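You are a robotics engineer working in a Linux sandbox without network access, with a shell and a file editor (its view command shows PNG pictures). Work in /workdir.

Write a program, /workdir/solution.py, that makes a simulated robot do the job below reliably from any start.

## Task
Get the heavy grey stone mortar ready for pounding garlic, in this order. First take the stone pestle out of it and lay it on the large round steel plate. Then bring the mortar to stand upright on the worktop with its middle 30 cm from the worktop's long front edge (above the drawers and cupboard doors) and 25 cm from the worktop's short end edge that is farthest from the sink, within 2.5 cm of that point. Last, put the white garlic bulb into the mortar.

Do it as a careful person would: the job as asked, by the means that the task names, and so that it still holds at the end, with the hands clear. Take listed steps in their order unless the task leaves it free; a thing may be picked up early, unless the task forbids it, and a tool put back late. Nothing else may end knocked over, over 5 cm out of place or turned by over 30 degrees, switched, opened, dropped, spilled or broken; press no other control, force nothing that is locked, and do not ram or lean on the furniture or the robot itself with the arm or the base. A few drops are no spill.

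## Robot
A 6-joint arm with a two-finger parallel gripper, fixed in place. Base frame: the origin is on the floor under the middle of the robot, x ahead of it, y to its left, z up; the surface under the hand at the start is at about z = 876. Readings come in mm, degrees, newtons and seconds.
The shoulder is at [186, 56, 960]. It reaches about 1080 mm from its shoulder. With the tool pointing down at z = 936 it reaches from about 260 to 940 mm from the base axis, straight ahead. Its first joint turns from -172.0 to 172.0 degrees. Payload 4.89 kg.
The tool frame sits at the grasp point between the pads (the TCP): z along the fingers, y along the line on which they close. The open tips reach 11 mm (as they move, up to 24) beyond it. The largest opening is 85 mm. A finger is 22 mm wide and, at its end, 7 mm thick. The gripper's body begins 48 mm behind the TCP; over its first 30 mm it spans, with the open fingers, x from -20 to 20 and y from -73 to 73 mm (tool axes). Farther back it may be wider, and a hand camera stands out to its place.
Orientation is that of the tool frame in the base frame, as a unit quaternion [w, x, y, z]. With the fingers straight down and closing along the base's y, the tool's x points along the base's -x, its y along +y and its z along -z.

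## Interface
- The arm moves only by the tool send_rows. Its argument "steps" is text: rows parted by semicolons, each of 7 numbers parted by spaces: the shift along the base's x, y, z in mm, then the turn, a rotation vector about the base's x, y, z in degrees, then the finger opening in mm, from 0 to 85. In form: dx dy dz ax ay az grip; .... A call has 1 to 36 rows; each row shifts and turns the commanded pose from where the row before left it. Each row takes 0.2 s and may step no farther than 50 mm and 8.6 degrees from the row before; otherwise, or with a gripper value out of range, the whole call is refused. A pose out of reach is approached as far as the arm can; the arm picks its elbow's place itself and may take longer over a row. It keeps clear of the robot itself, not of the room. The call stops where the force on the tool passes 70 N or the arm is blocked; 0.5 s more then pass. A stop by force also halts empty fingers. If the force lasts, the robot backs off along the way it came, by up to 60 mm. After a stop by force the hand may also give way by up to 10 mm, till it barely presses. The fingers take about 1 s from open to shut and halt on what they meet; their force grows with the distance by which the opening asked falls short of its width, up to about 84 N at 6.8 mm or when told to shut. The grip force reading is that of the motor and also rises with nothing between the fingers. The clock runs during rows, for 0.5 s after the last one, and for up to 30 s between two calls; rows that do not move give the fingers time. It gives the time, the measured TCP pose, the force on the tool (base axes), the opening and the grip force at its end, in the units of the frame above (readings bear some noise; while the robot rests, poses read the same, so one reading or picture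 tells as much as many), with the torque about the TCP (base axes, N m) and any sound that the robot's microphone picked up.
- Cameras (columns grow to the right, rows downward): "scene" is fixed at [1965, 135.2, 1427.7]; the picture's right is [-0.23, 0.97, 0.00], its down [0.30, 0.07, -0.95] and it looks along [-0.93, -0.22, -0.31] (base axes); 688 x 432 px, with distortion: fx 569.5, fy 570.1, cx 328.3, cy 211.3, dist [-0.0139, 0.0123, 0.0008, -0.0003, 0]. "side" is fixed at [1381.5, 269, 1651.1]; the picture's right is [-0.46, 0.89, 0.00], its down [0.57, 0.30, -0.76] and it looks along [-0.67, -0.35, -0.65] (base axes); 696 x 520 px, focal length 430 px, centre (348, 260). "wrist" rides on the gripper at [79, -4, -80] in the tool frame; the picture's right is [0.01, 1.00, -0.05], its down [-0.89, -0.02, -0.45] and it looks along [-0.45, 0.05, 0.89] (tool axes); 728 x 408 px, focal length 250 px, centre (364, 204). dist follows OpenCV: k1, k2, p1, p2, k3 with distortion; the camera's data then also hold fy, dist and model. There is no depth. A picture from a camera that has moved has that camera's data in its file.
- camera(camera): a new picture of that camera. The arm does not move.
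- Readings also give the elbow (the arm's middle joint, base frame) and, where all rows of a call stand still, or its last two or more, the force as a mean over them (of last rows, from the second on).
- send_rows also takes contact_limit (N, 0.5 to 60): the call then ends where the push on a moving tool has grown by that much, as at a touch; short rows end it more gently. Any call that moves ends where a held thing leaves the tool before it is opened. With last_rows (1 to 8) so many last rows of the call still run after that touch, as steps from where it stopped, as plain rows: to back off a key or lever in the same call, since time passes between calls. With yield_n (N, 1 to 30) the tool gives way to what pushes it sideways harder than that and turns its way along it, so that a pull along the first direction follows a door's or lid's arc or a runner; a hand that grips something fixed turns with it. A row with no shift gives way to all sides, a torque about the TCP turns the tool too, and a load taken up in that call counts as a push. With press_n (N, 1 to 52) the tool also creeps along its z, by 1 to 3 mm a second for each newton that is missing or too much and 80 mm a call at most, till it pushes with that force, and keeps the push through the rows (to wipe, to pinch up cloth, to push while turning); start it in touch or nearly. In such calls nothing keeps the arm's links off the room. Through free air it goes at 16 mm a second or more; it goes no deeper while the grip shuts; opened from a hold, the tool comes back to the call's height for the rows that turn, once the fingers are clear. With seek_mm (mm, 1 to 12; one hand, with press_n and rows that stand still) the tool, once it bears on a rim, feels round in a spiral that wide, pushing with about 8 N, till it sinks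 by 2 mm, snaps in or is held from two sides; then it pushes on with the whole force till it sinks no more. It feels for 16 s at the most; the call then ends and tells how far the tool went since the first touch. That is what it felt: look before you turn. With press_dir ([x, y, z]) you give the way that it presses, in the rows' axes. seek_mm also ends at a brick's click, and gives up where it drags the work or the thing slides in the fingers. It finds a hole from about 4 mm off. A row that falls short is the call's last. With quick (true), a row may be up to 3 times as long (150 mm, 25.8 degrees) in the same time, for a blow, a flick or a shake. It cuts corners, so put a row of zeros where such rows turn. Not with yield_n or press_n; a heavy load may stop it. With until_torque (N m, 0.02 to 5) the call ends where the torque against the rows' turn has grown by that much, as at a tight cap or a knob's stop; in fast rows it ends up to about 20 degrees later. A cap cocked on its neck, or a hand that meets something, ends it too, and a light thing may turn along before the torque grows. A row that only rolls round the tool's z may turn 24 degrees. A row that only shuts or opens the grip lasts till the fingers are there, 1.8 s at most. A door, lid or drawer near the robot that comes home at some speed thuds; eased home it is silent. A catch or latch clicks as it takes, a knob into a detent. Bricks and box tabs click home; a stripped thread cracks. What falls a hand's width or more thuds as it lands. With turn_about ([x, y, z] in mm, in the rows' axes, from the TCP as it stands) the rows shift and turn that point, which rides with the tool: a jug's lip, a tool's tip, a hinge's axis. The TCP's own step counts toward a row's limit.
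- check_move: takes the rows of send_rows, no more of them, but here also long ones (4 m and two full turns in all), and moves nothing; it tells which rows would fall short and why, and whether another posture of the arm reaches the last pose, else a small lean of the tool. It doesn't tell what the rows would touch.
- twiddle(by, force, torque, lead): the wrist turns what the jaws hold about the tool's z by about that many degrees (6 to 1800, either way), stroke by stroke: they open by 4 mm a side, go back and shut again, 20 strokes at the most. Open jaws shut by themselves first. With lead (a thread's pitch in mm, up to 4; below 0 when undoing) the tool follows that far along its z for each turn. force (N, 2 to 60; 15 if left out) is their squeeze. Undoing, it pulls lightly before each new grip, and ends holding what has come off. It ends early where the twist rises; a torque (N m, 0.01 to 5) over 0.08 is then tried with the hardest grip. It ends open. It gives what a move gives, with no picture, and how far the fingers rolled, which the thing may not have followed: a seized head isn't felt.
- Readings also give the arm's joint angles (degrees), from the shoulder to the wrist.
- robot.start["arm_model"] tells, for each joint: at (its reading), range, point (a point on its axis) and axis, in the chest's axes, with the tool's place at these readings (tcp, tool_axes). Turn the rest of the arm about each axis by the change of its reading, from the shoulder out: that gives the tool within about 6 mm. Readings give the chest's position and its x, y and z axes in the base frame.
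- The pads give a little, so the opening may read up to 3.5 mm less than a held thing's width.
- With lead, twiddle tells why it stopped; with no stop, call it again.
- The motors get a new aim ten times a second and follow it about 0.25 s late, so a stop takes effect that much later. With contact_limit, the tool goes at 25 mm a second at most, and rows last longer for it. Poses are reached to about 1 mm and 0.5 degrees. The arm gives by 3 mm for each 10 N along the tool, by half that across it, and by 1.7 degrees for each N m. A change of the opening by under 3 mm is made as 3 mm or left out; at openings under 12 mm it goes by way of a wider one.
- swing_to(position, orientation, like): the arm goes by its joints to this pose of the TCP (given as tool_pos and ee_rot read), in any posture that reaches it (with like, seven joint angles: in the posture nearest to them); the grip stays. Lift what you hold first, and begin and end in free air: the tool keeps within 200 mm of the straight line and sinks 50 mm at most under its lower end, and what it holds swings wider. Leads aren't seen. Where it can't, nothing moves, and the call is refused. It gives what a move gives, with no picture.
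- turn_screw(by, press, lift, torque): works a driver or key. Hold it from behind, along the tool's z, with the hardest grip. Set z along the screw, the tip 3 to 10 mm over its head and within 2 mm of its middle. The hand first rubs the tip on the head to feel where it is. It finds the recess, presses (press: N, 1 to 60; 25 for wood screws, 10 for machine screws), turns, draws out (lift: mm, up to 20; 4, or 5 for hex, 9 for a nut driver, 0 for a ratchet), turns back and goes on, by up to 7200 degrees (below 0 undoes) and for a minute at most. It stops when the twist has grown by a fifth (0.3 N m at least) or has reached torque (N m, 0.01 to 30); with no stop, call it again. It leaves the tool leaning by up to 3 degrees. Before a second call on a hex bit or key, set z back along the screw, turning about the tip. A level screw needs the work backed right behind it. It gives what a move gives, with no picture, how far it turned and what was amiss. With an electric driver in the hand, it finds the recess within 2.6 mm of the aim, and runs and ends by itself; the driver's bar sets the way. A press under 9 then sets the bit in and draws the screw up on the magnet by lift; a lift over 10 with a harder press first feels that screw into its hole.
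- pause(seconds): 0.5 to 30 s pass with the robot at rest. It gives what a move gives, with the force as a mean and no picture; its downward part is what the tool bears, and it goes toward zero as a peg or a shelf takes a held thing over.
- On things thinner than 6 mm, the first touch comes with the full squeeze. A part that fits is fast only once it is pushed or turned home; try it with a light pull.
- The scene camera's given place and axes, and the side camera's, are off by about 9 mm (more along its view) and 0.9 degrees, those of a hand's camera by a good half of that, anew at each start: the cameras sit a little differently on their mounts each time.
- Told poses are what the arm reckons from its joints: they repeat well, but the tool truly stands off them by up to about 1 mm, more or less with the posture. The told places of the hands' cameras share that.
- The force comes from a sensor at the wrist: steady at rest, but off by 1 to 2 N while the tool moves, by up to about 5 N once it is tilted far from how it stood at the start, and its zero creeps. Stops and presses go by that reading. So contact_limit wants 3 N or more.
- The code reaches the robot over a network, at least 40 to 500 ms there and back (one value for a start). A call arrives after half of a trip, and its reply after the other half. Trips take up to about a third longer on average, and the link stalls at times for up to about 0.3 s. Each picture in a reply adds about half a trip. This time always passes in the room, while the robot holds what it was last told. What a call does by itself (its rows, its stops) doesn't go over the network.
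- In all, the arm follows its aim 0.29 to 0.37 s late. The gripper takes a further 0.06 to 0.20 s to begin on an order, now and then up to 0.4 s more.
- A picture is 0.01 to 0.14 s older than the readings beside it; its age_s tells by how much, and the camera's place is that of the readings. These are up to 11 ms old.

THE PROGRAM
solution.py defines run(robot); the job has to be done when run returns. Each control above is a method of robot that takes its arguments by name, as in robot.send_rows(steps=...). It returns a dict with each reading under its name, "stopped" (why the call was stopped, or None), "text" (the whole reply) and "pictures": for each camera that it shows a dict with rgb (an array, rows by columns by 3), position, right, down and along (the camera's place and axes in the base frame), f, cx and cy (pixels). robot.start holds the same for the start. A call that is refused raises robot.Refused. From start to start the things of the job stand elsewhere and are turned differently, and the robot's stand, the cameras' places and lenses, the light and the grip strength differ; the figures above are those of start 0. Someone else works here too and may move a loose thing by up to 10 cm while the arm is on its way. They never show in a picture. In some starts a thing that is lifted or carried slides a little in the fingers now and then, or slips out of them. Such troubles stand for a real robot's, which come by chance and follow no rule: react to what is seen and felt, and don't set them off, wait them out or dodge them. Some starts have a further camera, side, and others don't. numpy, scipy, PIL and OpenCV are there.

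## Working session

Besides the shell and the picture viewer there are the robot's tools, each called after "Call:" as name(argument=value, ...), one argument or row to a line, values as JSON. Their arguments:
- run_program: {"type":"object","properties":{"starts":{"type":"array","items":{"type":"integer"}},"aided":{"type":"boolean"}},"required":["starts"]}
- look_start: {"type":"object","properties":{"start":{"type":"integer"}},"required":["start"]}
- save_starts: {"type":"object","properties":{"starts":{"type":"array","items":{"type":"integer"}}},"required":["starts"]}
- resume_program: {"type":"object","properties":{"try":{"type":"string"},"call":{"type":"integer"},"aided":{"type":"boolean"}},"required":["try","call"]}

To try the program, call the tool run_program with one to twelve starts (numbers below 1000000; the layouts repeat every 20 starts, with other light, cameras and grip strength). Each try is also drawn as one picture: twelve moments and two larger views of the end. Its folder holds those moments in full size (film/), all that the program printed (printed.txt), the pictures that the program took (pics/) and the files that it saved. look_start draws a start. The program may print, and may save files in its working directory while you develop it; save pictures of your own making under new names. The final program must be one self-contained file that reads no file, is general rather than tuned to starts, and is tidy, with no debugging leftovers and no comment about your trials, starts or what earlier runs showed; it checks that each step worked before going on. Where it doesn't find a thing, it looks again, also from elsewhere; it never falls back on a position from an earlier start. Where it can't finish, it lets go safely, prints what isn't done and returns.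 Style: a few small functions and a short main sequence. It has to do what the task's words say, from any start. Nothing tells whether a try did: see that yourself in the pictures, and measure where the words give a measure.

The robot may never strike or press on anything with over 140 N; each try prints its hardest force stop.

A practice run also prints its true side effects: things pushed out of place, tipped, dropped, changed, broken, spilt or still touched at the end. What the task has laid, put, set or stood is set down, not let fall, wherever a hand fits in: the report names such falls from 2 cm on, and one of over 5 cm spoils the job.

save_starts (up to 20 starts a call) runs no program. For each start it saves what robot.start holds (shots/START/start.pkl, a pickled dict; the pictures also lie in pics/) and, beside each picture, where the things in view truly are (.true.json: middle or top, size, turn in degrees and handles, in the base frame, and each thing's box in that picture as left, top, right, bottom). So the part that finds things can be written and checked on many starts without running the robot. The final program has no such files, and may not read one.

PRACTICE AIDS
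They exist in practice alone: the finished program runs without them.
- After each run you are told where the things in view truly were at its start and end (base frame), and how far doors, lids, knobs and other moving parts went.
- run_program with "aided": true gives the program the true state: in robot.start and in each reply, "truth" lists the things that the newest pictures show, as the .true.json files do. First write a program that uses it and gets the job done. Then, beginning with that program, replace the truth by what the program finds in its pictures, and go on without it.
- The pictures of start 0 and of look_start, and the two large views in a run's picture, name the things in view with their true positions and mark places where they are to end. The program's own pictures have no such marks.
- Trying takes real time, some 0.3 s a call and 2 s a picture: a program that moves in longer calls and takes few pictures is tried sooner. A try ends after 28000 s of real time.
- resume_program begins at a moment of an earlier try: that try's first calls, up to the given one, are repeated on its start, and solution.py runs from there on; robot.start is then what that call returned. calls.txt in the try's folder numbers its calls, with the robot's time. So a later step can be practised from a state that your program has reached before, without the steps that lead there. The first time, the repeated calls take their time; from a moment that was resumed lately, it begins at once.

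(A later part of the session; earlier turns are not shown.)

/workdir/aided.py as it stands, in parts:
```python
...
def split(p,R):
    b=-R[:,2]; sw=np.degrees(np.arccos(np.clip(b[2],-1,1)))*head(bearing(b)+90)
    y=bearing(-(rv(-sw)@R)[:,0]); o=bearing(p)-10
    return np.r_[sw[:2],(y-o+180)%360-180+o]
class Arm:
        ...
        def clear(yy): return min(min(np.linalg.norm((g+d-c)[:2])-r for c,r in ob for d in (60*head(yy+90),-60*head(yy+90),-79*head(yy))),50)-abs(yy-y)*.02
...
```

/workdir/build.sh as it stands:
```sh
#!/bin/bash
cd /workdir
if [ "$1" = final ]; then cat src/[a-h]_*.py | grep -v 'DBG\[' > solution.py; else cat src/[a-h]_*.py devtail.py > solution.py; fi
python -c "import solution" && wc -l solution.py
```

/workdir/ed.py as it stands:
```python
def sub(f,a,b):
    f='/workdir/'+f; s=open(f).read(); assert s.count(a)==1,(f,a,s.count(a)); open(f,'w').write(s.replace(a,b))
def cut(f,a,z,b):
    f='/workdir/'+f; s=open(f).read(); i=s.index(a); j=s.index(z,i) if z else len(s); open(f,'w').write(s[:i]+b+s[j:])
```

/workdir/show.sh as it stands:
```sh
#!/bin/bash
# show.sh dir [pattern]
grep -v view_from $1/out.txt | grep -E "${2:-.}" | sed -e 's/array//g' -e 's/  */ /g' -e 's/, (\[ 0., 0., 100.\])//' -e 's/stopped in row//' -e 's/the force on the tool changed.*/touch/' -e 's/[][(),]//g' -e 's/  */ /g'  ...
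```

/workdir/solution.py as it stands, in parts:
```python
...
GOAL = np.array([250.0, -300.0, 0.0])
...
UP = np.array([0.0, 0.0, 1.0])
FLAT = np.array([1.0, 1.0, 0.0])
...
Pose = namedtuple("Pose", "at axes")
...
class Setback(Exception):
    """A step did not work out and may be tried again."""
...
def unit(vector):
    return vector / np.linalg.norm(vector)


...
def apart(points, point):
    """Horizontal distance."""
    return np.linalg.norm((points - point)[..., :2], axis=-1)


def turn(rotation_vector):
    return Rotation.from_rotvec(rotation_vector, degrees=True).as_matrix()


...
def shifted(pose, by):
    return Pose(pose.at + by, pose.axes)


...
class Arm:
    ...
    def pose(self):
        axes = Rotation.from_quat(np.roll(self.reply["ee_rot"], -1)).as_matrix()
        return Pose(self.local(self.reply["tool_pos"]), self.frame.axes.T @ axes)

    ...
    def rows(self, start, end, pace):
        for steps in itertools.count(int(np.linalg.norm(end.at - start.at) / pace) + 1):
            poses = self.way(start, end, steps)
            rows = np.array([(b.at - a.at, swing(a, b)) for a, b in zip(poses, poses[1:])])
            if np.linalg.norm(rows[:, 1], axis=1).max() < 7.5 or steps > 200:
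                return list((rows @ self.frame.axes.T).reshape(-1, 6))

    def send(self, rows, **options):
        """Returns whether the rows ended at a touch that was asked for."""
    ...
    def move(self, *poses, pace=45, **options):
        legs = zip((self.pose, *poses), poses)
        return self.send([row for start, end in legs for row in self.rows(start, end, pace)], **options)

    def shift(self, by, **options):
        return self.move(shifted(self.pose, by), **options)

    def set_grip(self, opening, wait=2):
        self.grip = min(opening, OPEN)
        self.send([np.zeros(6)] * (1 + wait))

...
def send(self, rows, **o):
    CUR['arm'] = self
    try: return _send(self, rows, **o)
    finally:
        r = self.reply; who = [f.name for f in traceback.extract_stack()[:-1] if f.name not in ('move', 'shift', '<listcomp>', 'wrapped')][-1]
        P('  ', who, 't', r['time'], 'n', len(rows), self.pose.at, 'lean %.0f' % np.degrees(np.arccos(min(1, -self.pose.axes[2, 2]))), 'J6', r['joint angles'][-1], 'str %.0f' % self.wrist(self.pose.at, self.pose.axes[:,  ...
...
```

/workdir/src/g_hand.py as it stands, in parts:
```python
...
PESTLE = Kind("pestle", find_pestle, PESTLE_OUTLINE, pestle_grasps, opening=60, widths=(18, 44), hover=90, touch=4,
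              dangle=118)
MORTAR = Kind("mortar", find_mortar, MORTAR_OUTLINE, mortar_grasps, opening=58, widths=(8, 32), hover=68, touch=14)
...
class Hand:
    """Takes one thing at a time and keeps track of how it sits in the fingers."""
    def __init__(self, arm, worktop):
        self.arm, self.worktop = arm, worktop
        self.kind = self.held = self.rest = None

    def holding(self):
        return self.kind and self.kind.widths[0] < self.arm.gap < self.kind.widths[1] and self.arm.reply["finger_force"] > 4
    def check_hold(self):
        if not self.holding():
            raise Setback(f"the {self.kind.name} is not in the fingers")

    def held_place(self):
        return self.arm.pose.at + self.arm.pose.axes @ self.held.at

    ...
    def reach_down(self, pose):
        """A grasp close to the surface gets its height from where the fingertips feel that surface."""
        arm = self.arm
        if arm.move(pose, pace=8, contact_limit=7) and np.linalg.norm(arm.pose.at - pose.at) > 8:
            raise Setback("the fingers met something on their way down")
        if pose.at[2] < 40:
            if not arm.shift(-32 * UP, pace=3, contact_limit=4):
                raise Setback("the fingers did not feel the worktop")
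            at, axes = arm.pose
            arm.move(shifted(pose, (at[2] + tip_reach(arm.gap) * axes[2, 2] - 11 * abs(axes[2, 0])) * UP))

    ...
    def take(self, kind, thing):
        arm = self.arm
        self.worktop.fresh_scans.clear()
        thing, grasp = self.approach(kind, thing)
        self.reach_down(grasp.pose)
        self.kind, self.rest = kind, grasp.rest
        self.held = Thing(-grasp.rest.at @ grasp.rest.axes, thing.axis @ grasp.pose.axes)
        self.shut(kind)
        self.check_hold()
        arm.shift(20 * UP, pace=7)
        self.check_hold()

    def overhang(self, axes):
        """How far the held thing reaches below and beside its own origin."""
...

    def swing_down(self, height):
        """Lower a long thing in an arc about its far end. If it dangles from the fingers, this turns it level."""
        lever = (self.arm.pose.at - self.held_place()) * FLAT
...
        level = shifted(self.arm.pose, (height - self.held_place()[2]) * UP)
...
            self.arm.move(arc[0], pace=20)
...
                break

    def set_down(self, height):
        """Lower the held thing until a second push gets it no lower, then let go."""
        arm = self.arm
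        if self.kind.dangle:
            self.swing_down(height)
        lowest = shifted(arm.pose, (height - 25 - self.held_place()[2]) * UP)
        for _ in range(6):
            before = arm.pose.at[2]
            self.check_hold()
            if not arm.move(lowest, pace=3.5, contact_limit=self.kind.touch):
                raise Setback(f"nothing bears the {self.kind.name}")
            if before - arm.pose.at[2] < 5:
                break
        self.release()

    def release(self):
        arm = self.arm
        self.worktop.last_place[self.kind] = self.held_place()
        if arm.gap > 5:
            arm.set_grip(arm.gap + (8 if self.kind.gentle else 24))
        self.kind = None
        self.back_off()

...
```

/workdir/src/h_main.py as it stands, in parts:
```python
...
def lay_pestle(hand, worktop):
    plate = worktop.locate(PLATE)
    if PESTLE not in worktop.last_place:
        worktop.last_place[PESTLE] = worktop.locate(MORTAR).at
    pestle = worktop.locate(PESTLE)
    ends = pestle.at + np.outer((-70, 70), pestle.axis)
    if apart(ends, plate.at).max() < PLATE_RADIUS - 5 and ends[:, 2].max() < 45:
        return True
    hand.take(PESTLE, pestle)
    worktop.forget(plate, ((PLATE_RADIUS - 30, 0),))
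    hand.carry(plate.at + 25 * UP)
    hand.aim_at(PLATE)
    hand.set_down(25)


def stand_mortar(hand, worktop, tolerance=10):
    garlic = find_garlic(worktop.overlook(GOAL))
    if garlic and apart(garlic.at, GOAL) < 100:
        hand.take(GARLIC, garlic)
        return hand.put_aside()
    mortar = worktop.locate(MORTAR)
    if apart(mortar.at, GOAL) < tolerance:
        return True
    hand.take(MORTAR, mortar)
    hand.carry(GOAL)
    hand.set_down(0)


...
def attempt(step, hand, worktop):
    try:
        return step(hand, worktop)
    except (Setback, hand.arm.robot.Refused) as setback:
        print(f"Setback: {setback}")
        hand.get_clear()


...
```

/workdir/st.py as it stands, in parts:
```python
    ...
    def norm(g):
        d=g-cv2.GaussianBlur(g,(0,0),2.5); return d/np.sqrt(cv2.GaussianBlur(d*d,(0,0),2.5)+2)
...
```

```bash
cd /workdir && python - <<'EOF'
from ed import sub, cut
cut('src/g_hand.py','    def swing_down(self, height):','    def set_down(self, height):','''    def swing_down(self, height):
        """Lower a long thing in an arc about its far end. If it dangles from the fingers, this turns it level."""
        lever = (self.arm.pose.at - self.held_place()) * FLAT
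        back, radius = unit(lever), np.linalg.norm(lever) + 55
        level = shifted(self.arm.pose, (height - self.held_place()[2]) * UP)
        arc = [Pose(level.at + radius * ((np.cos(angle) - 1) * back + np.sin(angle) * UP),
                    turn(22 * angle * np.cross(UP, back)) @ level.axes)
               for angle in np.arange(10, 1.45 * radius, 4.5)[::-1] / radius]
        for _ in range(4):
            self.arm.move(arc[0], pace=20)
            if not self.arm.move(*arc[1:], contact_limit=35):
                break

''')
EOF
./build.sh; cat itail.py >> solution.py
```

```text
927 solution.py
```

Call:
run_program(
  starts=[12,17,1],
  aided=true,
)

```text
start 12: the program crashed; ended at 78 s after 60 calls; force stops 0; side effects: none; picture: runs/023_start12/film.png
truly, at the start (base frame, mm): pestle middle [421.0, -591.0, 966.0], turned -116.0 degrees; steel plate middle [876.0, 121.0, 884.0], turned -173.0 degrees; mortar middle [406.0, -623.0, 917.0], turned -142.0 degrees; worktop right of the hob top [642.0, -371.0, 872.0], turned -179.0 degrees; garlic bulb middle [514.0, -269.0, 898.0], turned -100.0 degrees; dial middle [492.0, -401.0, 920.0], turned to 0.0 degrees (shut 0.0, open 355.0); steel tumbler middle [616.0, -355.0, 921.0], turned -161.0 degrees; kitchen timer middle [492.0, -401.0, 890.0], turned -156.0 degrees; teaspoon middle [699.0, -151.0, 880.0], turned -62.0 degrees; steel cup of salt middle [780.0, -271.0, 891.0], turned 144.0 degrees; steel bowl of grated coconut middle [773.0, -409.0, 899.0], turned -150.0 degrees
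truly, at the end (base frame, mm): pestle middle [421.0, -591.0, 966.0], turned -116.0 degrees; steel plate middle [876.0, 121.0, 884.0], turned -173.0 degrees; mortar middle [406.0, -623.0, 917.0], turned -142.0 degrees; worktop right of the hob top [642.0, -371.0, 872.0], turned -179.0 degrees; garlic bulb middle [514.0, -269.0, 898.0], turned -100.0 degrees; dial middle [492.0, -401.0, 920.0], turned to 0.0 degrees (shut 0.0, open 355.0); kitchen timer middle [492.0, -401.0, 890.0], turned -156.0 degrees; lid middle [772.0, -637.0, 1140.0], turned -137.0 degrees; steel tumbler middle [616.0, -355.0, 921.0], turned -161.0 degrees
truly, parts that move: dial turns from 0 (shut) to 355 (open) degrees: 0 at the start, 0 to 0 on the way, 0 at the end
goal [558.3 -63.3 874.2] t 77.6
Traceback (most recent call last):
  File "solution.py", line 924, in run
    try: _run(robot)
         ~~~~^^^^^^^
  File "solution.py", line 950, in _run
    hand.take(kind, pestle)
    ~~~~~~~~~^^^^^^^^^^^^^^
  File "solution.py", line 693, in take
    thing, grasp = self.approach(kind, thing)
                   ~~~~~~~~~~~~~^^^^^^^^^^^^^
  File "solution.py", line 660, in approach
    pose = worktop.easiest([(g.pose, g.cost + abs(arm.roll(g.pose)) / 20 + apart(g.pose.at, arm.root) / 10,
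  File "solution.py", line 524, in easiest
    return min(choices, key=lambda c: c[1] + max(map(trouble, c[2])) + RANDOM.uniform(0, 2))[0]
           ~~~^^^^^^^^^^^^^^^^^^^^^^^^^^^^^^^^^^^^^^^^^^^^^^^^^^^^^^^^^^^^^^^^^^^^^^^^^^^^^^
ValueError: min() iterable argument is empty

start 17: the program ran to its end; ended at 137 s after 92 calls; force stops 0; side effects: none; picture: runs/023_start17/film.png
truly, at the start (base frame, mm): pestle middle [420.0, -543.0, 971.0], turned -109.0 degrees; steel plate middle [813.0, 119.0, 888.0], turned -169.0 degrees; mortar middle [409.0, -576.0, 922.0], turned -135.0 degrees; worktop right of the hob top [608.0, -373.0, 877.0], turned -179.0 degrees; garlic bulb middle [507.0, -268.0, 903.0], turned 42.0 degrees; dial middle [444.0, -354.0, 925.0], turned to 0.0 degrees (shut 0.0, open 355.0); kitchen timer middle [444.0, -354.0, 894.0], turned 135.0 degrees; lid middle [666.0, -578.0, 1144.0], turned -144.0 degrees; steel tumbler middle [668.0, -386.0, 925.0], turned 148.0 degrees
truly, at the end (base frame, mm): pestle middle [811.0, 101.0, 897.0], turned -102.0 degrees; steel plate middle [813.0, 119.0, 888.0], turned -169.0 degrees; mortar middle [409.0, -574.0, 922.0], turned -135.0 degrees; worktop right of the hob top [608.0, -373.0, 877.0], turned -179.0 degrees; garlic bulb middle [507.0, -268.0, 903.0], turned 42.0 degrees; steel cup of turmeric middle [833.0, -91.0, 895.0], turned -165.0 degrees; teaspoon middle [673.0, -137.0, 884.0], turned -111.0 degrees
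truly, parts that move: dial turns from 0 (shut) to 355 (open) degrees: 0 at the start, 0 to 0 on the way, 0 at the end
swing_down t 116.0 n 7 [ 530.3 -163.1 130.7] lean 68 J6 -44.4 str 776 F [-3.2, -0.9, -1.1] gap 27.2 25.2
swing_down t 122.5 n 29 [544.2 -79.6 45.1] lean 40 J6 -62.4 str 757 F [-2.2, 0.3, 4.8] gap 26.8 24.4
set_down t 124.4 n 12 [543.8 -79.5 31.7] lean 39 J6 -63.0 str 753 F [-1.7, -0.8, -1.6] gap 26.8 25.2 stopped in row 6: the force o
set_down t 125.7 n 8 [544. -79.5 28.3] lean 39 J6 -63.0 str 752 F [-2.1, -0.5, -1.7] gap 26.8 24.4 stopped in row 4: the force on 
set_grip t 127.4 n 3 [544.1 -79.7 28.2] lean 39 J6 -63.0 str 752 F [-2.0, -0.1, 1.5] gap 50.5 0.1
back_off t 129.3 n 6 [544.6 -80.7 103.4] lean 39 J6 -63.1 str 772 F [-1.7, -0.4, 0.8] gap 50.5 0.1
rise t 132.2 n 11 [488. -94.7 339.5] lean 5 J6 -14.7 str 761 F [-0.4, -0.9, 0.3] gap 85.2 0.0
FIND plate scan 8 (array([ 535., -121., 0.]), array([ 0., 0., 100.])) score 95.0
FIND pestle scan 8 (array([ 533. , -136.4, 20.4]), array([17.5, 98.4, -3.8])) score 441.0
goal [525.8 -64.1 877.2] t 136.6

start 1: the program ran to its end; ended at 148 s after 93 calls; force stops 0; side effects: none; picture: runs/023_start1/film.png
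truly, at the start (base frame, mm): pestle middle [493.0, -568.0, 961.0], turned -107.0 degrees; steel plate middle [803.0, 183.0, 879.0], turned 88.0 degrees; mortar middle [468.0, -591.0, 913.0], turned -142.0 degrees; worktop right of the hob top [657.0, -306.0, 868.0], turned -174.0 degrees; garlic bulb middle [615.0, -128.0, 893.0], turned 44.0 degrees
truly, at the end (base frame, mm): pestle middle [805.0, 174.0, 886.0], turned 105.0 degrees; steel plate middle [803.0, 183.0, 879.0], turned 88.0 degrees; mortar middle [468.0, -591.0, 913.0], turned -142.0 degrees; worktop right of the hob top [657.0, -306.0, 868.0], turned -174.0 degrees; garlic bulb middle [615.0, -128.0, 893.0], turned 44.0 degrees; steel cup of turmeric middle [800.0, -19.0, 886.0], turned -114.0 degrees
truly, parts that move: dial turns from 0 (shut) to 355 (open) degrees: 0 at the start, 0 to 0 on the way, 0 at the end; yellow gas lever turns from 0 (shut) to 90 (open) degrees: 0 at the start, 0 to 0 on the way, 0 at the end
swing_down t 121.1 n 7 [ 522. -100.4 130.9] lean 68 J6 38.5 str 742 F [-0.2, 3.4, -4.9] gap 26.4 93.6
swing_down t 125.6 n 29 [ 533.7 -167.1 108. ] lean 54 J6 47.9 str 739 F [-0.7, 2.0, -5.3] gap 26.4 93.5 stopped in row 19: the for
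swing_down t 127.2 n 4 [ 521.1 -100.9 131.1] lean 69 J6 37.4 str 742 F [-0.6, 2.9, -6.2] gap 26.4 93.6
swing_down t 133.9 n 29 [ 537.5 -187.8 54.2] lean 42 J6 55.9 str 719 F [0.9, -3.7, 18.1] gap 26.4 93.5
set_down t 135.2 n 15 [ 537.5 -187.1 51.4] lean 42 J6 56.1 str 717 F [0.5, 2.8, -4.8] gap 26.4 94.0 stopped in row 3: the force on
set_grip t 137.1 n 3 [ 537.7 -188.1 52.1] lean 42 J6 55.6 str 717 F [-0.3, 2.5, -1.6] gap 50.9 0.3
back_off t 139.2 n 6 [ 537.5 -188. 127.5] lean 42 J6 55.6 str 739 F [-0.3, 2.4, -1.4] gap 50.9 0.0
rise t 143.0 n 15 [ 481.1 -204.5 340. ] lean 5 J6 -24.6 str 750 F [0.6, 0.8, -0.4] gap 85.2 0.0
FIND plate scan 8 (array([ 528.5, -142.8, 0. ]), array([ 0., 0., 100.])) score 92.0
FIND pestle scan 8 (array([ 531.9, -150.5, 20.2]), array([ 15.8, -98.7, -1.8])) score 433.0
goal [542.7  -5.8 866.7] t 147.3
```

```bash
cd /workdir && python - <<'EOF'
from ed import sub, cut
sub('src/g_hand.py','np.arange(10, 1.45','np.arange(5, 1.45')
sub('src/g_hand.py','''        self.kind = self.held = self.rest = None
''','''        self.kind = self.held = self.rest = None
        self.lifted = None  # what was lifted and has not been set down since
''')
sub('src/g_hand.py','''        arm = self.arm
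        self.worktop.fresh_scans.clear()
        thing, grasp''','''        arm, self.lifted = self.arm, None
        self.worktop.fresh_scans.clear()
        thing, grasp''')
sub('src/g_hand.py','''        arm.shift(20 * UP, pace=7)
        self.check_hold()
''','''        arm.shift(20 * UP, pace=7)
        self.check_hold()
        self.lifted = kind
''')
sub('src/g_hand.py','''                break
        self.release()
''','''                break
        self.check_hold()
        self.release()
        self.lifted = None
''')
sub('src/h_main.py','''ends[:, 2].max() < 45:''','''ends[:, 2].max() < 45 and hand.lifted is not PESTLE:''')
sub('src/h_main.py','''    if apart(mortar.at, GOAL) < tolerance:''','''    if apart(mortar.at, GOAL) < tolerance and hand.lifted is not MORTAR:''')
sub('src/h_main.py','''except (Setback, hand.arm.robot.Refused)''','''except (Setback, ValueError, hand.arm.robot.Refused)''')
EOF
cat > dtail.py <<'EOF'


_carry = Hand.carry; DROPPED = set(); RNG2 = np.random.default_rng()
def carry(self, target):
    if self.kind.name in DROPPED: return _carry(self, target)
    DROPPED.add(self.kind.name); arm = self.arm; name = self.kind.name
    def dropping(rows, **o):
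        del arm.send
        if name == 'garlic': n = len(rows) - int(RNG2.integers(5, 12))
        elif RNG2.random() < 0.45: n = len(rows) - int(RNG2.integers(1, 5))
        else: n = int(len(rows) * RNG2.uniform(0.1, 0.95))
        grip = arm.grip; rows = [np.zeros(6)] * 4 + list(rows) + [np.zeros(6)] * 2; n += 4
        arm.send(rows[:n - 3])
        steps = "; ".join(" ".join(f"{x:.3f}" for x in (*row, grip if k < 3 else min(85, arm.gap + 22))) for k, row in enumerate(rows[n - 3:n + 2]))
        arm.reply = arm.robot.send_rows(steps=steps)
        arm.set_grip(0)
        raise Setback(f'test drop {name} {n}/{len(rows)} {arm.pose.at.round()}')
    arm.send = dropping
    _carry(self, target)
Hand.carry = carry
EOF
./build.sh; cat dtail.py >> solution.py; rm -f runs/020_*/scans.pkl runs/02[23]_*/scans.pkl; df -h /workdir | tail -1
```

```text
931 solution.py
/dev/vda        252G  4.4G   77G   6% /
```

Call:
run_program(
  starts=[0,2,3,5,7,9,14,16],
  aided=true,
)

```text
start 0: the program ran to its end; ended at 871 s after 723 calls; force stops 0; side effects: mortar tipped; timer was pushed out of place; mortar pestle1 was dropped, not set down; mortar was dropped, not set down; pestle was let fall 14 cm into its place; mortar was let fall 7 cm into its place; picture: runs/024_start0/film.png
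truly, at the start (base frame, mm): pestle middle [338.0, -670.0, 970.0], turned -108.0 degrees; steel plate middle [915.0, 4.0, 888.0], turned 56.0 degrees; mortar middle [329.0, -702.0, 921.0], turned -142.0 degrees; worktop right of the hob top [558.0, -436.0, 876.0], turned 177.0 degrees; garlic bulb middle [295.0, -230.0, 902.0], turned -130.0 degrees; dial middle [404.0, -460.0, 924.0], turned to 0.0 degrees (shut 0.0, open 355.0); kitchen timer middle [404.0, -460.0, 894.0], turned -167.0 degrees; steel tumbler middle [602.0, -449.0, 925.0], turned 168.0 degrees; lid middle [615.0, -646.0, 1144.0], turned 134.0 degrees; teaspoon middle [629.0, -231.0, 883.0], turned -79.0 degrees
truly, at the end (base frame, mm): pestle middle [909.0, 5.0, 895.0], turned -22.0 degrees; steel plate middle [912.0, 6.0, 888.0], turned 55.0 degrees; mortar middle [474.0, -544.0, 932.0], turned -134.0 degrees; worktop right of the hob top [558.0, -436.0, 876.0], turned 177.0 degrees; garlic bulb middle [295.0, -230.0, 902.0], turned -130.0 degrees; lid middle [615.0, -646.0, 1144.0], turned 134.0 degrees; sunflower oil bottle middle [615.0, -646.0, 1013.0], turned 134.0 degrees; steel bowl of grated coconut middle [732.0, -463.0, 903.0], turned 177.0 degrees; steel tumbler middle [602.0, -449.0, 925.0], turned 168.0 degrees; steel cup of salt middle [740.0, -313.0, 895.0], turned 166.0 degrees; steel cup of mustard seeds middle [728.0, -723.0, 895.0], turned 118.0 degrees; wooden spatula middle [898.0, -315.0, 885.0], turned -92.0 degrees; teaspoon middle [629.0, -231.0, 883.0], turned -79.0 degrees
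truly, parts that move: dial turns from 0 (shut) to 355 (open) degrees: 0 at the start, 0 to 0.1 on the way, 0.1 at the end; top drawer slides from 0 (shut) to 475 (open) mm: 0 at the start, 0 to 0 on the way, 0 at the end; second drawer slides from 0 (shut) to 475 (open) mm: 0 at the start, 0 to 0 on the way, 0 at the end; front right burner knob turns from 0 (shut) to 180 (open) degrees: 0 at the start, 0 to 0 on the way, 0 at the end; third drawer slides from 0 (shut) to 475 (open) mm: 0 at the start, 0 to 0 on the way, 0 at the end; back right burner knob turns from 0 (shut) to 180 (open) degrees: 0 at the start, 0 to 0 on the way, 0 at the end
Setback: test drop pestle 67/73 [ 610. -133.  169.]
Setback: test drop mortar 25/58 [ 215. -690.  192.]
Setback: the mortar was not found
Setback: the mortar was not found
Setback: the mortar was not found
Setback: the mortar was not found
Setback: the mortar was not found
Setback: the mortar was not found
Setback: the mortar was not found
Setback: the mortar was not found
Setback: the mortar was not found
Not done: mortar onto its spot; garlic into the mortar; last look at the pestle
goal [ 494.3 -123.6  880.7] t 870.9

start 2: the program ran to its end; ended at 443 s after 303 calls; force stops 0; side effects: none; picture: runs/024_start2/film.png
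truly, at the start (base frame, mm): pestle middle [424.0, -629.0, 967.0], turned -144.0 degrees; steel plate middle [872.0, 12.0, 884.0], turned 178.0 degrees; mortar middle [396.0, -649.0, 918.0], turned -170.0 degrees; worktop right of the hob top [622.0, -461.0, 873.0], turned 176.0 degrees; garlic bulb middle [535.0, -301.0, 899.0], turned 53.0 degrees
truly, at the end (base frame, mm): pestle middle [874.0, 10.0, 895.0], turned -146.0 degrees; steel plate middle [872.0, 11.0, 884.0], turned 179.0 degrees; mortar middle [566.0, -144.0, 918.0], turned -139.0 degrees; worktop right of the hob top [622.0, -461.0, 873.0], turned 176.0 degrees; garlic bulb middle [559.0, -140.0, 923.0], turned 116.0 degrees; teaspoon middle [716.0, -228.0, 880.0], turned -47.0 degrees; steel cup of turmeric middle [882.0, -259.0, 891.0], turned 163.0 degrees
truly, parts that move: dial turns from 0 (shut) to 355 (open) degrees: 0 at the start, 0 to 0 on the way, 0 at the end; top drawer slides from 0 (shut) to 475 (open) mm: 0 at the start, 0 to 0 on the way, 0 at the end; second drawer slides from 0 (shut) to 475 (open) mm: 0 at the start, 0 to 0 on the way, 0 at the end; third drawer slides from 0 (shut) to 475 (open) mm: 0 at the start, 0 to 0 on the way, 0 at the end; yellow gas lever turns from 0 (shut) to 90 (open) degrees: 0 at the start, 0 to 0 on the way, 0 at the end
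Setback: test drop pestle 56/64 [ 509. -127.  158.]
Setback: test drop mortar 41/55 [ 294. -412.  129.]
Setback: test drop garlic 13/24 [ 239. -386.  175.]
Done.
goal [ 565.8 -145.7  874.6] t 443.1

start 3: the program ran to its end; ended at 583 s after 347 calls; force stops 0; side effects: none; picture: runs/024_start3/film.png
truly, at the start (base frame, mm): pestle middle [843.0, -494.0, 962.0], turned -72.0 degrees; steel plate middle [893.0, 422.0, 880.0], turned -35.0 degrees; mortar middle [853.0, -526.0, 913.0], turned -98.0 degrees; worktop right of the hob top [879.0, -195.0, 868.0], turned -138.0 degrees; garlic bulb middle [723.0, -245.0, 894.0], turned -69.0 degrees
truly, at the end (base frame, mm): pestle middle [722.0, 253.0, 886.0], turned 21.0 degrees; steel plate middle [893.0, 422.0, 880.0], turned -35.0 degrees; mortar middle [853.0, -526.0, 913.0], turned -98.0 degrees; worktop right of the hob top [879.0, -195.0, 868.0], turned -138.0 degrees; garlic bulb middle [723.0, -245.0, 894.0], turned -69.0 degrees; steel cup of turmeric middle [888.0, 129.0, 887.0], turned -133.0 degrees; teaspoon middle [777.0, -4.0, 876.0], turned -94.0 degrees; wooden spatula middle [1034.0, 104.0, 877.0], turned -55.0 degrees
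truly, parts that move: dial turns from 0 (shut) to 355 (open) degrees: 0 at the start, 0 to 0 on the way, 0 at the end; yellow gas lever turns from 0 (shut) to 90 (open) degrees: 0 at the start, 0 to 0 on the way, 0 at the end; front right burner knob turns from 0 (shut) to 180 (open) degrees: 0 at the start, 0 to 0 on the way, 0 at the end; back right burner knob turns from 0 (shut) to 180 (open) degrees: 0 at the start, 0 to 0 on the way, 0 at the end; top drawer slides from 0 (shut) to 475 (open) mm: 0 at the start, 0 to 0 on the way, 0 at the end
Setback: stopped in row 8: the held thing left the tool; the commanded pose is now the measured one
Setback: a pose was out of reach
Setback: a pose was out of reach
Setback: a pose was out of reach
Setback: stopped in row 5: the held thing left the tool; the commanded pose is now the measured one
Setback: a pose was out of reach
Setback: stopped in row 6: the held thing left the tool; the commanded pose is now the measured one
Setback: a pose was out of reach
Setback: a pose was out of reach
Setback: stopped in row 29: the held thing left the tool; the commanded pose is now the measured one
Not done: pestle onto the plate; mortar onto its spot; garlic into the mortar; last look at the pestle
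goal [612.3 -15.1 868.2] t 582.6

start 5: the program ran to its end; ended at 457 s after 305 calls; force stops 0; side effects: mortar pestle1 was dropped, not set down; pestle was let fall 13 cm into its place; picture: runs/024_start5/film.png
truly, at the start (base frame, mm): pestle middle [386.0, -710.0, 960.0], turned -157.0 degrees; steel plate middle [881.0, -52.0, 878.0], turned -33.0 degrees; mortar middle [363.0, -735.0, 912.0], turned -152.0 degrees; worktop right of the hob top [595.0, -494.0, 867.0], turned 175.0 degrees; garlic bulb middle [438.0, -374.0, 892.0], turned 58.0 degrees
truly, at the end (base frame, mm): pestle middle [876.0, -63.0, 889.0], turned -62.0 degrees; steel plate middle [878.0, -58.0, 878.0], turned -34.0 degrees; mortar middle [542.0, -179.0, 912.0], turned -164.0 degrees; worktop right of the hob top [595.0, -494.0, 867.0], turned 175.0 degrees; garlic bulb middle [536.0, -195.0, 916.0], turned -66.0 degrees; steel cup of turmeric middle [847.0, -306.0, 885.0], turned 172.0 degrees
truly, parts that move: dial turns from 0 (shut) to 355 (open) degrees: 0 at the start, 0 to 0 on the way, 0 at the end; top drawer slides from 0 (shut) to 475 (open) mm: 0 at the start, 0 to 0 on the way, 0 at the end; second drawer slides from 0 (shut) to 475 (open) mm: 0 at the start, 0 to 0 on the way, 0 at the end; front right burner knob turns from 0 (shut) to 180 (open) degrees: 0 at the start, 0 to 0 on the way, 0 at the end; oven temperature dial turns from 0 (shut) to 260 (open) degrees: 0 at the start, 0 to 0 on the way, 0 at the end; third drawer slides from 0 (shut) to 475 (open) mm: 0 at the start, 0 to 0 on the way, 0 at the end; yellow gas lever turns from 0 (shut) to 90 (open) degrees: 0 at the start, 0 to 0 on the way, 0 at the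 end
Setback: test drop pestle 65/70 [ 561. -114.  160.]
Setback: the mortar is not where it was
Setback: test drop mortar 43/58 [ 151. -453.  154.]
Setback: test drop garlic 21/31 [ 222. -381.  172.]
Done.
goal [ 542.8 -179.   868.5] t 456.3

start 7: the program ran to its end; ended at 1130 s after 740 calls; force stops 0; side effects: mortar tipped; mortar pestle1 was dropped, not set down; pestle was let fall 13 cm into its place; mortar was let fall 4 cm into its place; picture: runs/024_start7/film.png
truly, at the start (base frame, mm): pestle middle [331.0, -706.0, 958.0], turned -137.0 degrees; steel plate middle [756.0, -39.0, 876.0], turned -14.0 degrees; mortar middle [298.0, -714.0, 910.0], turned -175.0 degrees; worktop right of the hob top [541.0, -454.0, 865.0], turned 174.0 degrees; garlic bulb middle [416.0, -291.0, 891.0], turned 14.0 degrees
truly, at the end (base frame, mm): pestle middle [758.0, -46.0, 886.0], turned -73.0 degrees; steel plate middle [757.0, -38.0, 876.0], turned -13.0 degrees; mortar middle [311.0, -393.0, 920.0], turned -147.0 degrees; worktop right of the hob top [541.0, -454.0, 865.0], turned 174.0 degrees; garlic bulb middle [416.0, -291.0, 891.0], turned 14.0 degrees; lid middle [577.0, -747.0, 1132.0], turned -173.0 degrees; steel bowl of grated coconut middle [650.0, -598.0, 891.0], turned -138.0 degrees; sunflower oil bottle middle [577.0, -747.0, 1001.0], turned -173.0 degrees; steel tumbler middle [576.0, -444.0, 913.0], turned -160.0 degrees; steel cup of salt middle [736.0, -383.0, 883.0], turned 123.0 degrees; steel cup of mustard seeds middle [751.0, -753.0, 883.0], turned -165.0 degrees; wooden spatula middle [872.0, -342.0, 874.0], turned -98.0 degrees; dial middle [413.0, -466.0, 913.0], turned to 0.0 degrees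 (shut 0.0, open 355.0); steel cup of turmeric middle [731.0, -250.0, 883.0], turned 173.0 degrees; teaspoon middle [599.0, -252.0, 872.0], turned -92.0 degrees; kitchen timer middle [413.0, -466.0, 882.0], turned 105.0 degrees
truly, parts that move: dial turns from 0 (shut) to 355 (open) degrees: 0 at the start, 0 to 0 on the way, 0 at the end
Setback: test drop pestle 69/74 [ 498. -140.  162.]
Setback: test drop mortar 25/57 [  66. -550.  178.]
Setback: the mortar was not found
Setback: the mortar was not found
Setback: the mortar was not found
Setback: the mortar was not found
Setback: the mortar was not found
Setback: the mortar was not found
Setback: the mortar was not found
Setback: the mortar was not found
Setback: the mortar was not found
Not done: mortar onto its spot; garlic into the mortar; last look at the pestle
goal [ 491.3 -139.3  866. ] t 1129.5

start 9: the program ran to its end; ended at 473 s after 295 calls; force stops 1, the hardest at 70 N; side effects: garlic was dropped, not set down; garlic bulb was let fall 12 cm into its place; picture: runs/024_start9/film.png
truly, at the start (base frame, mm): pestle middle [372.0, -619.0, 962.0], turned -145.0 degrees; steel plate middle [950.0, 88.0, 882.0], turned -5.0 degrees; mortar middle [353.0, -646.0, 915.0], turned -156.0 degrees; worktop right of the hob top [622.0, -423.0, 870.0], turned 178.0 degrees; garlic bulb middle [335.0, -152.0, 896.0], turned -84.0 degrees; dial middle [438.0, -454.0, 918.0], turned to 0.0 degrees (shut 0.0, open 355.0); kitchen timer middle [438.0, -454.0, 887.0], turned -175.0 degrees
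truly, at the end (base frame, mm): pestle middle [950.0, 84.0, 889.0], turned -53.0 degrees; steel plate middle [950.0, 88.0, 882.0], turned -5.0 degrees; mortar middle [552.0, -110.0, 915.0], turned -148.0 degrees; worktop right of the hob top [622.0, -423.0, 870.0], turned 178.0 degrees; garlic bulb middle [564.0, -119.0, 911.0], turned -121.0 degrees; steel cup of turmeric middle [809.0, -188.0, 888.0], turned 156.0 degrees
truly, parts that move: dial turns from 0 (shut) to 355 (open) degrees: 0 at the start, 0 to 0 on the way, 0 at the end; front right burner knob turns from 0 (shut) to 180 (open) degrees: 0 at the start, 0 to 0 on the way, 0 at the end; yellow gas lever turns from 0 (shut) to 90 (open) degrees: 0 at the start, 0 to 0 on the way, 0 at the end
Setback: test drop pestle 24/78 [ 118. -521.  197.]
Setback: a pose was out of reach
Setback: a pose was out of reach
Setback: test drop mortar 50/55 [ 196. -325.  106.]
Setback: test drop garlic 19/26 [ 213. -308.  176.]
Done.
goal [ 553.3 -110.5  869.4] t 473.3

start 14: the program ran to its end; ended at 632 s after 386 calls; force stops 0; side effects: none; picture: runs/024_start14/film.png
truly, at the start (base frame, mm): pestle middle [378.0, -607.0, 964.0], turned -132.0 degrees; steel plate middle [976.0, 29.0, 883.0], turned 84.0 degrees; mortar middle [358.0, -632.0, 917.0], turned -135.0 degrees; worktop right of the hob top [585.0, -456.0, 872.0], turned 176.0 degrees; garlic bulb middle [317.0, -156.0, 897.0], turned -76.0 degrees
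truly, at the end (base frame, mm): pestle middle [747.0, -38.0, 891.0], turned -2.0 degrees; steel plate middle [976.0, 29.0, 883.0], turned 84.0 degrees; mortar middle [358.0, -632.0, 917.0], turned -135.0 degrees; garlic bulb middle [317.0, -156.0, 897.0], turned -76.0 degrees; steel cup of turmeric middle [771.0, -256.0, 890.0], turned 129.0 degrees; teaspoon middle [651.0, -297.0, 879.0], turned -143.0 degrees; top drawer middle [902.0, -111.0, 755.0], slid to 0.0 (shut 0.0, open 475.0); wooden spatula middle [932.0, -264.0, 881.0], turned -93.0 degrees; steel cup of salt middle [832.0, -366.0, 890.0], turned -153.0 degrees
truly, parts that move: dial turns from 0 (shut) to 355 (open) degrees: 0 at the start, 0 to 0 on the way, 0 at the end; top drawer slides from 0 (shut) to 475 (open) mm: 0 at the start, 0 to 0 on the way, 0 at the end; front right burner knob turns from 0 (shut) to 180 (open) degrees: 0 at the start, 0 to 0 on the way, 0 at the end; second drawer slides from 0 (shut) to 475 (open) mm: 0 at the start, 0 to 0 on the way, 0 at the end; oven temperature dial turns from 0 (shut) to 260 (open) degrees: 0 at the start, 0 to 0 on the way, 0 at the end; third drawer slides from 0 (shut) to 475 (open) mm: 0 at the start, 0 to 0 on the way, 0 at the end
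Setback: test drop pestle 28/79 [ 119. -426.  218.]
Setback: a pose was out of reach
Setback: a pose was out of reach
Setback: a pose was out of reach
Setback: a pose was out of reach
Setback: a pose was out of reach
Setback: a pose was out of reach
Setback: a pose was out of reach
Setback: a pose was out of reach
Setback: a pose was out of reach
Not done: pestle onto the plate; mortar onto its spot; garlic into the mortar; last look at the pestle
goal [ 527.9 -142.4  874.8] t 632.1

start 16: the program ran to its end; ended at 873 s after 735 calls; force stops 0; side effects: mortar tipped; garlic on the floor; mortar was dropped, not set down; mortar was let fall 7 cm into its place; picture: runs/024_start16/film.png
truly, at the start (base frame, mm): pestle middle [472.0, -548.0, 961.0], turned -103.0 degrees; steel plate middle [782.0, 171.0, 881.0], turned -65.0 degrees; mortar middle [454.0, -574.0, 914.0], turned -157.0 degrees; worktop right of the hob top [636.0, -361.0, 869.0], turned -174.0 degrees; garlic bulb middle [337.0, -374.0, 895.0], turned 38.0 degrees; dial middle [517.0, -387.0, 917.0], turned to 0.0 degrees (shut 0.0, open 355.0); kitchen timer middle [517.0, -387.0, 887.0], turned 136.0 degrees; steel tumbler middle [609.0, -331.0, 918.0], turned -126.0 degrees
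truly, at the end (base frame, mm): pestle middle [782.0, 170.0, 889.0], turned -72.0 degrees; steel plate middle [782.0, 171.0, 881.0], turned -65.0 degrees; mortar middle [405.0, -353.0, 925.0], turned -137.0 degrees; worktop right of the hob top [636.0, -361.0, 869.0], turned -174.0 degrees; garlic bulb middle [-248.0, -138.0, 12.0], turned 54.0 degrees; lid middle [727.0, -653.0, 1137.0], turned -145.0 degrees; steel bowl of grated coconut middle [849.0, -410.0, 895.0], turned -144.0 degrees; sunflower oil bottle middle [727.0, -653.0, 1006.0], turned -145.0 degrees; steel tumbler middle [609.0, -331.0, 918.0], turned -126.0 degrees; steel cup of mustard seeds middle [820.0, -583.0, 888.0], turned 134.0 degrees; steel cup of salt middle [797.0, -230.0, 888.0], turned -179.0 degrees; teaspoon middle [688.0, -184.0, 876.0], turned -119.0 degrees; dial middle [517.0, -387.0, 917.0], turned to 0.0 degrees (shut 0.0, open 355.0); steel cup of turmeric middle [837.0, -128.0, 888.0], turned -134.0 degrees; kitchen timer middle [517.0, -387.0, 887.0], turned 136.0 degrees
truly, parts that move: dial turns from 0 (shut) to 355 (open) degrees: 0 at the start, 0 to 0 on the way, 0 at the end; top drawer slides from 0 (shut) to 475 (open) mm: 0 at the start, 0 to 0 on the way, 0 at the end
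Setback: test drop pestle 55/69 [ 431. -160.  164.]
Setback: test drop mortar 21/47 [  83. -557.  180.]
Setback: the mortar was not found
Setback: the mortar was not found
Setback: the mortar was not found
Setback: the mortar was not found
Setback: the mortar was not found
Setback: the mortar was not found
Setback: the mortar was not found
Setback: the mortar was not found
Setback: the mortar was not found
Not done: mortar onto its spot; garlic into the mortar; last look at the pestle
goal [524.4 -62.1 871.4] t 872.4
```

```bash
cd /workdir && ./show.sh runs/024_start14 | awk '/test drop pestle/{f=1} f' | grep -v FIND | sed -n 4,24p | cut -c1-125; echo; ./show.sh runs/024_start3 | grep -B2 -E "PRINT" | grep -v -E '^--|FIND' | cut -c1-135 | head -32; echo;  ./show.sh runs/024_start5 | awk '/test drop pestle/{f=1} f' | sed -n 4,24p | cut -c1-125
```

```text
 approach t 124.3 n 1 192.3 -410.5 340.1 lean 0 J6 -24.1 str 611 F 0.5 -0.5 -0.1 gap 60.5 0.2 
 reach_down t 134.9 n 12 219.9 -412.3 27.2 lean 2 J6 -85.9 str 424 F 0.2 0.2 0.0 gap 60.5 0.1 
 reach_down t 136.7 n 11 219.8 -411.9 16.4 lean 2 J6 -85.9 str 420 F 1.0 0.5 1.2 gap 60.5 0.3 6: touch
 reach_down t 137.6 n 1 220.3 -413.5 24.6 lean 2 J6 -86.2 str 425 F 1.1 -0.2 -0.4 gap 60.5 0.0 
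 set_grip t 139.8 n 4 219.9 -413.2 24.6 lean 2 J6 -86.2 str 424 F 1.2 -0.3 0.0 gap 28.0 26.0 
 take t 141.2 n 3 219.6 -413. 44.5 lean 2 J6 -86.2 str 433 F 0.8 -0.4 -2.7 gap 28.0 25.8 
ROUTE 81. 9. 9. 9. 9. 25. 25. 25. 25. 43. 62. 43.
 carry t 153.0 n 53 633.8 -103.7 160. lean 0 J6 -138.3 str 817 F 0.2 -0.3 -2.2 gap 28.0 26.2 
PRINT Setback: a pose was out of reach
ROUTE 43. 62. 62. 36. 25. 25. 25. 25.
 carry t 160.1 n 31 477.9 -237.2 198. lean 0 J6 -134.7 str 692 F 0.8 0.1 -3.8 gap 28.0 25.8 
 swing_down t 162.2 n 7 503.1 -282. 89.3 lean 32 J6 -134.6 str 586 F 1.3 1.1 -2.8 gap 28.0 25.6 
 swing_down t 166.6 n 18 478.5 -238.3 34.1 lean 2 J6 -134.4 str 620 F 0.5 0.4 -3.3 gap 28.0 26.4 
 set_down t 168.2 n 9 478.8 -237.7 24.5 lean 2 J6 -134.4 str 617 F 1.1 -0.4 -2.3 gap 28.0 26.0 5: touch
 set_down t 169.3 n 6 478.9 -237.8 24.5 lean 2 J6 -134.4 str 617 F 0.6 -1.0 -1.9 gap 28.0 26.2 3: touch
 set_grip t 171.1 n 3 478.8 -237.7 24.5 lean 2 J6 -134.4 str 617 F 0.7 -0.8 0.2 gap 52.5 0.0 
 back_off t 173.1 n 6 478.6 -237.6 99.3 lean 2 J6 -134.4 str 643 F 0.7 0.3 0.0 gap 52.5 0.1 
 back_off t 175.0 n 6 478.5 -238. 174.5 lean 2 J6 -134.4 str 676 F 0.8 -0.1 -0.3 gap 85.2 0.1 
STEP lay_pestle
 rise t 179.4 n 17 452.8 -236. 339.1 lean 0 J6 -10.5 str 752 F 0.6 1.2 -0.3 gap 85.2 0.0 
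 approach t 191.3 n 2 454.5 -238.7 340.2 lean 0 J6 -11.6 str 754 F 0.0 -0.7 0.2 gap 60.5 0.2 

ROUTE 107. 104. 100. 60. 59. 59. 57. 16. 15. 15. 11. 19. 19. 27. 42. 39. 40. 42. 42.
 dropping t 111.9 n 46 178.4 -300.2 134.4 lean 32 J6 -141.5 str 338 F -0.3 0.7 1.0 gap 0.0 41.7 8: the held thing left the tool; the co
PRINT Setback: 8: the held thing left the tool; the commanded pose is now the measured one
ROUTE 13. 13. 13. 13. 12. 16. 43. 83. 83. 70. 55.
 carry t 162.5 n 46 665.3 -179.2 183.4 lean 0 J6 1.2 str 817 F 0.3 -0.6 -2.2 gap 26.5 62.4 
PRINT Setback: a pose was out of reach
ROUTE 27. 27. 27. 27. 27. 49. 49. 49. 49.
 carry t 223.1 n 37 680.7 -153.2 166.6 lean 0 J6 6.3 str 817 F 0.8 0.5 -2.6 gap 27.2 63.2 
PRINT Setback: a pose was out of reach
ROUTE 13. 13. 13. 45. 45. 45. 53. 53. 53. 53. 43.
 carry t 291.6 n 44 679. -154. 170.5 lean 1 J6 -2.3 str 817 F 0.6 0.5 -3.4 gap 26.8 62.9 
PRINT Setback: a pose was out of reach
ROUTE 10. 9. 15. 15. 15. 15. 38. 38. 38. 40.
 carry t 335.6 n 42 337.3 -102.7 126.9 lean 2 J6 -14.4 str 483 F -0.1 0.0 0.0 gap 0.0 30.1 5: the held thing left the tool; the command
PRINT Setback: 5: the held thing left the tool; the commanded pose is now the measured one
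ROUTE 9. 15. 15. 25. 33. 38. 38. 38. 38.
 carry t 379.6 n 38 682.4 -166.4 156.6 lean 1 J6 -14.1 str 817 F 0.0 0.2 -3.1 gap 27.5 62.5 
PRINT Setback: a pose was out of reach
ROUTE 11. 9. 32. 32. 33. 33.
 carry t 420.9 n 27 484.8 -196.3 129.1 lean 2 J6 -12.6 str 637 F 0.2 -0.4 -0.2 gap 0.0 47.6 6: the held thing left the tool; the comman
PRINT Setback: 6: the held thing left the tool; the commanded pose is now the measured one
ROUTE 22. 22. 42. 42. 42. 42.
 carry t 461.6 n 27 681.1 -162.8 159.6 lean 1 J6 -5.0 str 816 F -0.3 -0.7 -2.8 gap 27.5 63.0 
PRINT Setback: a pose was out of reach
ROUTE 27. 10. 37. 46. 46. 55. 55.
 carry t 520.8 n 28 680. -155.1 167.7 lean 1 J6 -5.2 str 816 F 0.7 -0.1 -3.4 gap 26.8 62.6 
PRINT Setback: a pose was out of reach
ROUTE 12. 13. 15. 15. 13. 11. 41. 41. 64. 64.
 carry t 580.6 n 43 528.7 -168.4 159. lean 1 J6 -10.9 str 682 F 0.5 -0.7 0.2 gap 0.0 51.1 29: the held thing left the tool; the command
PRINT Setback: 29: the held thing left the tool; the commanded pose is now the measured one
 back_off t 582.6 n 6 528.7 -168.1 234.1 lean 1 J6 -10.9 str 718 F 0.1 0.0 -0.5 gap 0.0 50.9 
PRINT Not done: pestle onto the plate; mortar onto its spot; garlic into the mortar; last look at the pestle

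 rise t 117.8 n 14 504.6 -130.9 340.8 lean 5 J6 -24.6 str 784 F 0.2 0.2 0.7 gap 85.1 0.1 
FIND plate scan 7 575.4 -151.6 0. score 96.0
FIND pestle scan 7 623.5 -126.4 19.3 -38.2 92.4 -1. score 308.0
FIND pestle scan 8 619.7 -122.5 19.9 -36.3 93. -4.9 score 353.0
 approach t 133.2 n 2 531.1 -148.6 340.2 lean 10 J6 -25.3 str 783 F 0.4 0.2 -0.5 gap 60.5 0.0 
FIND pestle scan 9 619.7 -122.8 20.4 -36.6 93. -3.9 score 512.0
 reach_down t 144.7 n 12 617.6 -117.8 27.3 lean 13 J6 65.5 str 758 F 0.5 -0.6 0.9 gap 60.5 0.1 
 reach_down t 146.2 n 11 617.4 -117.7 23. lean 12 J6 65.5 str 757 F 1.3 -1.0 2.0 gap 60.5 0.0 4: touch
 reach_down t 147.2 n 1 617.5 -118.9 29.4 lean 13 J6 65.4 str 757 F -0.1 -1.1 -0.3 gap 60.5 0.1 
 set_grip t 149.4 n 4 617.7 -118.6 30.3 lean 12 J6 65.4 str 758 F 1.4 -1.8 0.4 gap 28.1 31.6 
 take t 150.8 n 3 618.4 -118.5 48.9 lean 12 J6 65.3 str 763 F 0.3 -0.4 -3.8 gap 28.1 32.4 
ROUTE 37. 37. 37.
 carry t 154.5 n 14 572.2 -147.7 155.8 lean 10 J6 53.7 str 748 F 1.2 -0.9 -2.8 gap 28.1 31.5 
FIND plate scan 10 572.5 -152.6 0. score 73.0
 aim_at t 159.9 n 1 570.5 -149.1 155.4 lean 10 J6 53.6 str 746 F -0.1 -0.8 -3.1 gap 28.1 31.6 
 swing_down t 161.7 n 5 596.9 -193.6 91.6 lean 41 J6 50.3 str 683 F 2.0 -1.5 -1.7 gap 28.1 31.9 
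 swing_down t 166.1 n 18 570.1 -149.3 36.4 lean 12 J6 53.8 str 703 F 0.6 -1.1 -3.5 gap 28.1 32.0 
 set_down t 167.7 n 9 570.4 -149.8 30.4 lean 12 J6 53.8 str 701 F 0.3 -1.1 -1.2 gap 28.1 31.8 4: touch
 set_down t 168.9 n 7 570.5 -149.5 30.4 lean 12 J6 53.8 str 701 F 0.4 -1.0 -1.4 gap 28.1 32.2 3: touch
 set_grip t 170.9 n 3 570.5 -149.5 30.4 lean 12 J6 53.8 str 702 F 0.5 -1.1 0.8 gap 52.4 0.0 
 back_off t 172.8 n 6 569.4 -149.3 105.8 lean 12 J6 53.8 str 721 F 0.0 -1.0 0.3 gap 52.4 0.2 
```

```bash
cd /workdir && python - <<'EOF'
import cv2, glob, numpy as np, re
ims=[]
for s in (0,7,16,5,2,9):
    d=f'runs/024_start{s}'
    L=open(d+'/out.txt').read().split('\n')
    i=[k for k,l in enumerate(L) if 'test drop mortar' in l][0]
    n=sum('ROUTE' in l for l in L[:i])-1
    f=sorted(glob.glob(d+'/route*.png'))[n]
    im=cv2.imread(f)[20:170,15:230]
    im=cv2.resize(im,None,fx=2,fy=2,interpolation=cv2.INTER_NEAREST); cv2.putText(im,str(s),(5,20),0,0.7,(255,255,255),2)
    ims.append(im)
cv2.imwrite('v/a.png',np.vstack([np.hstack(ims[:3]),np.hstack(ims[3:])]))
EOF
```

```text
(no output)
```

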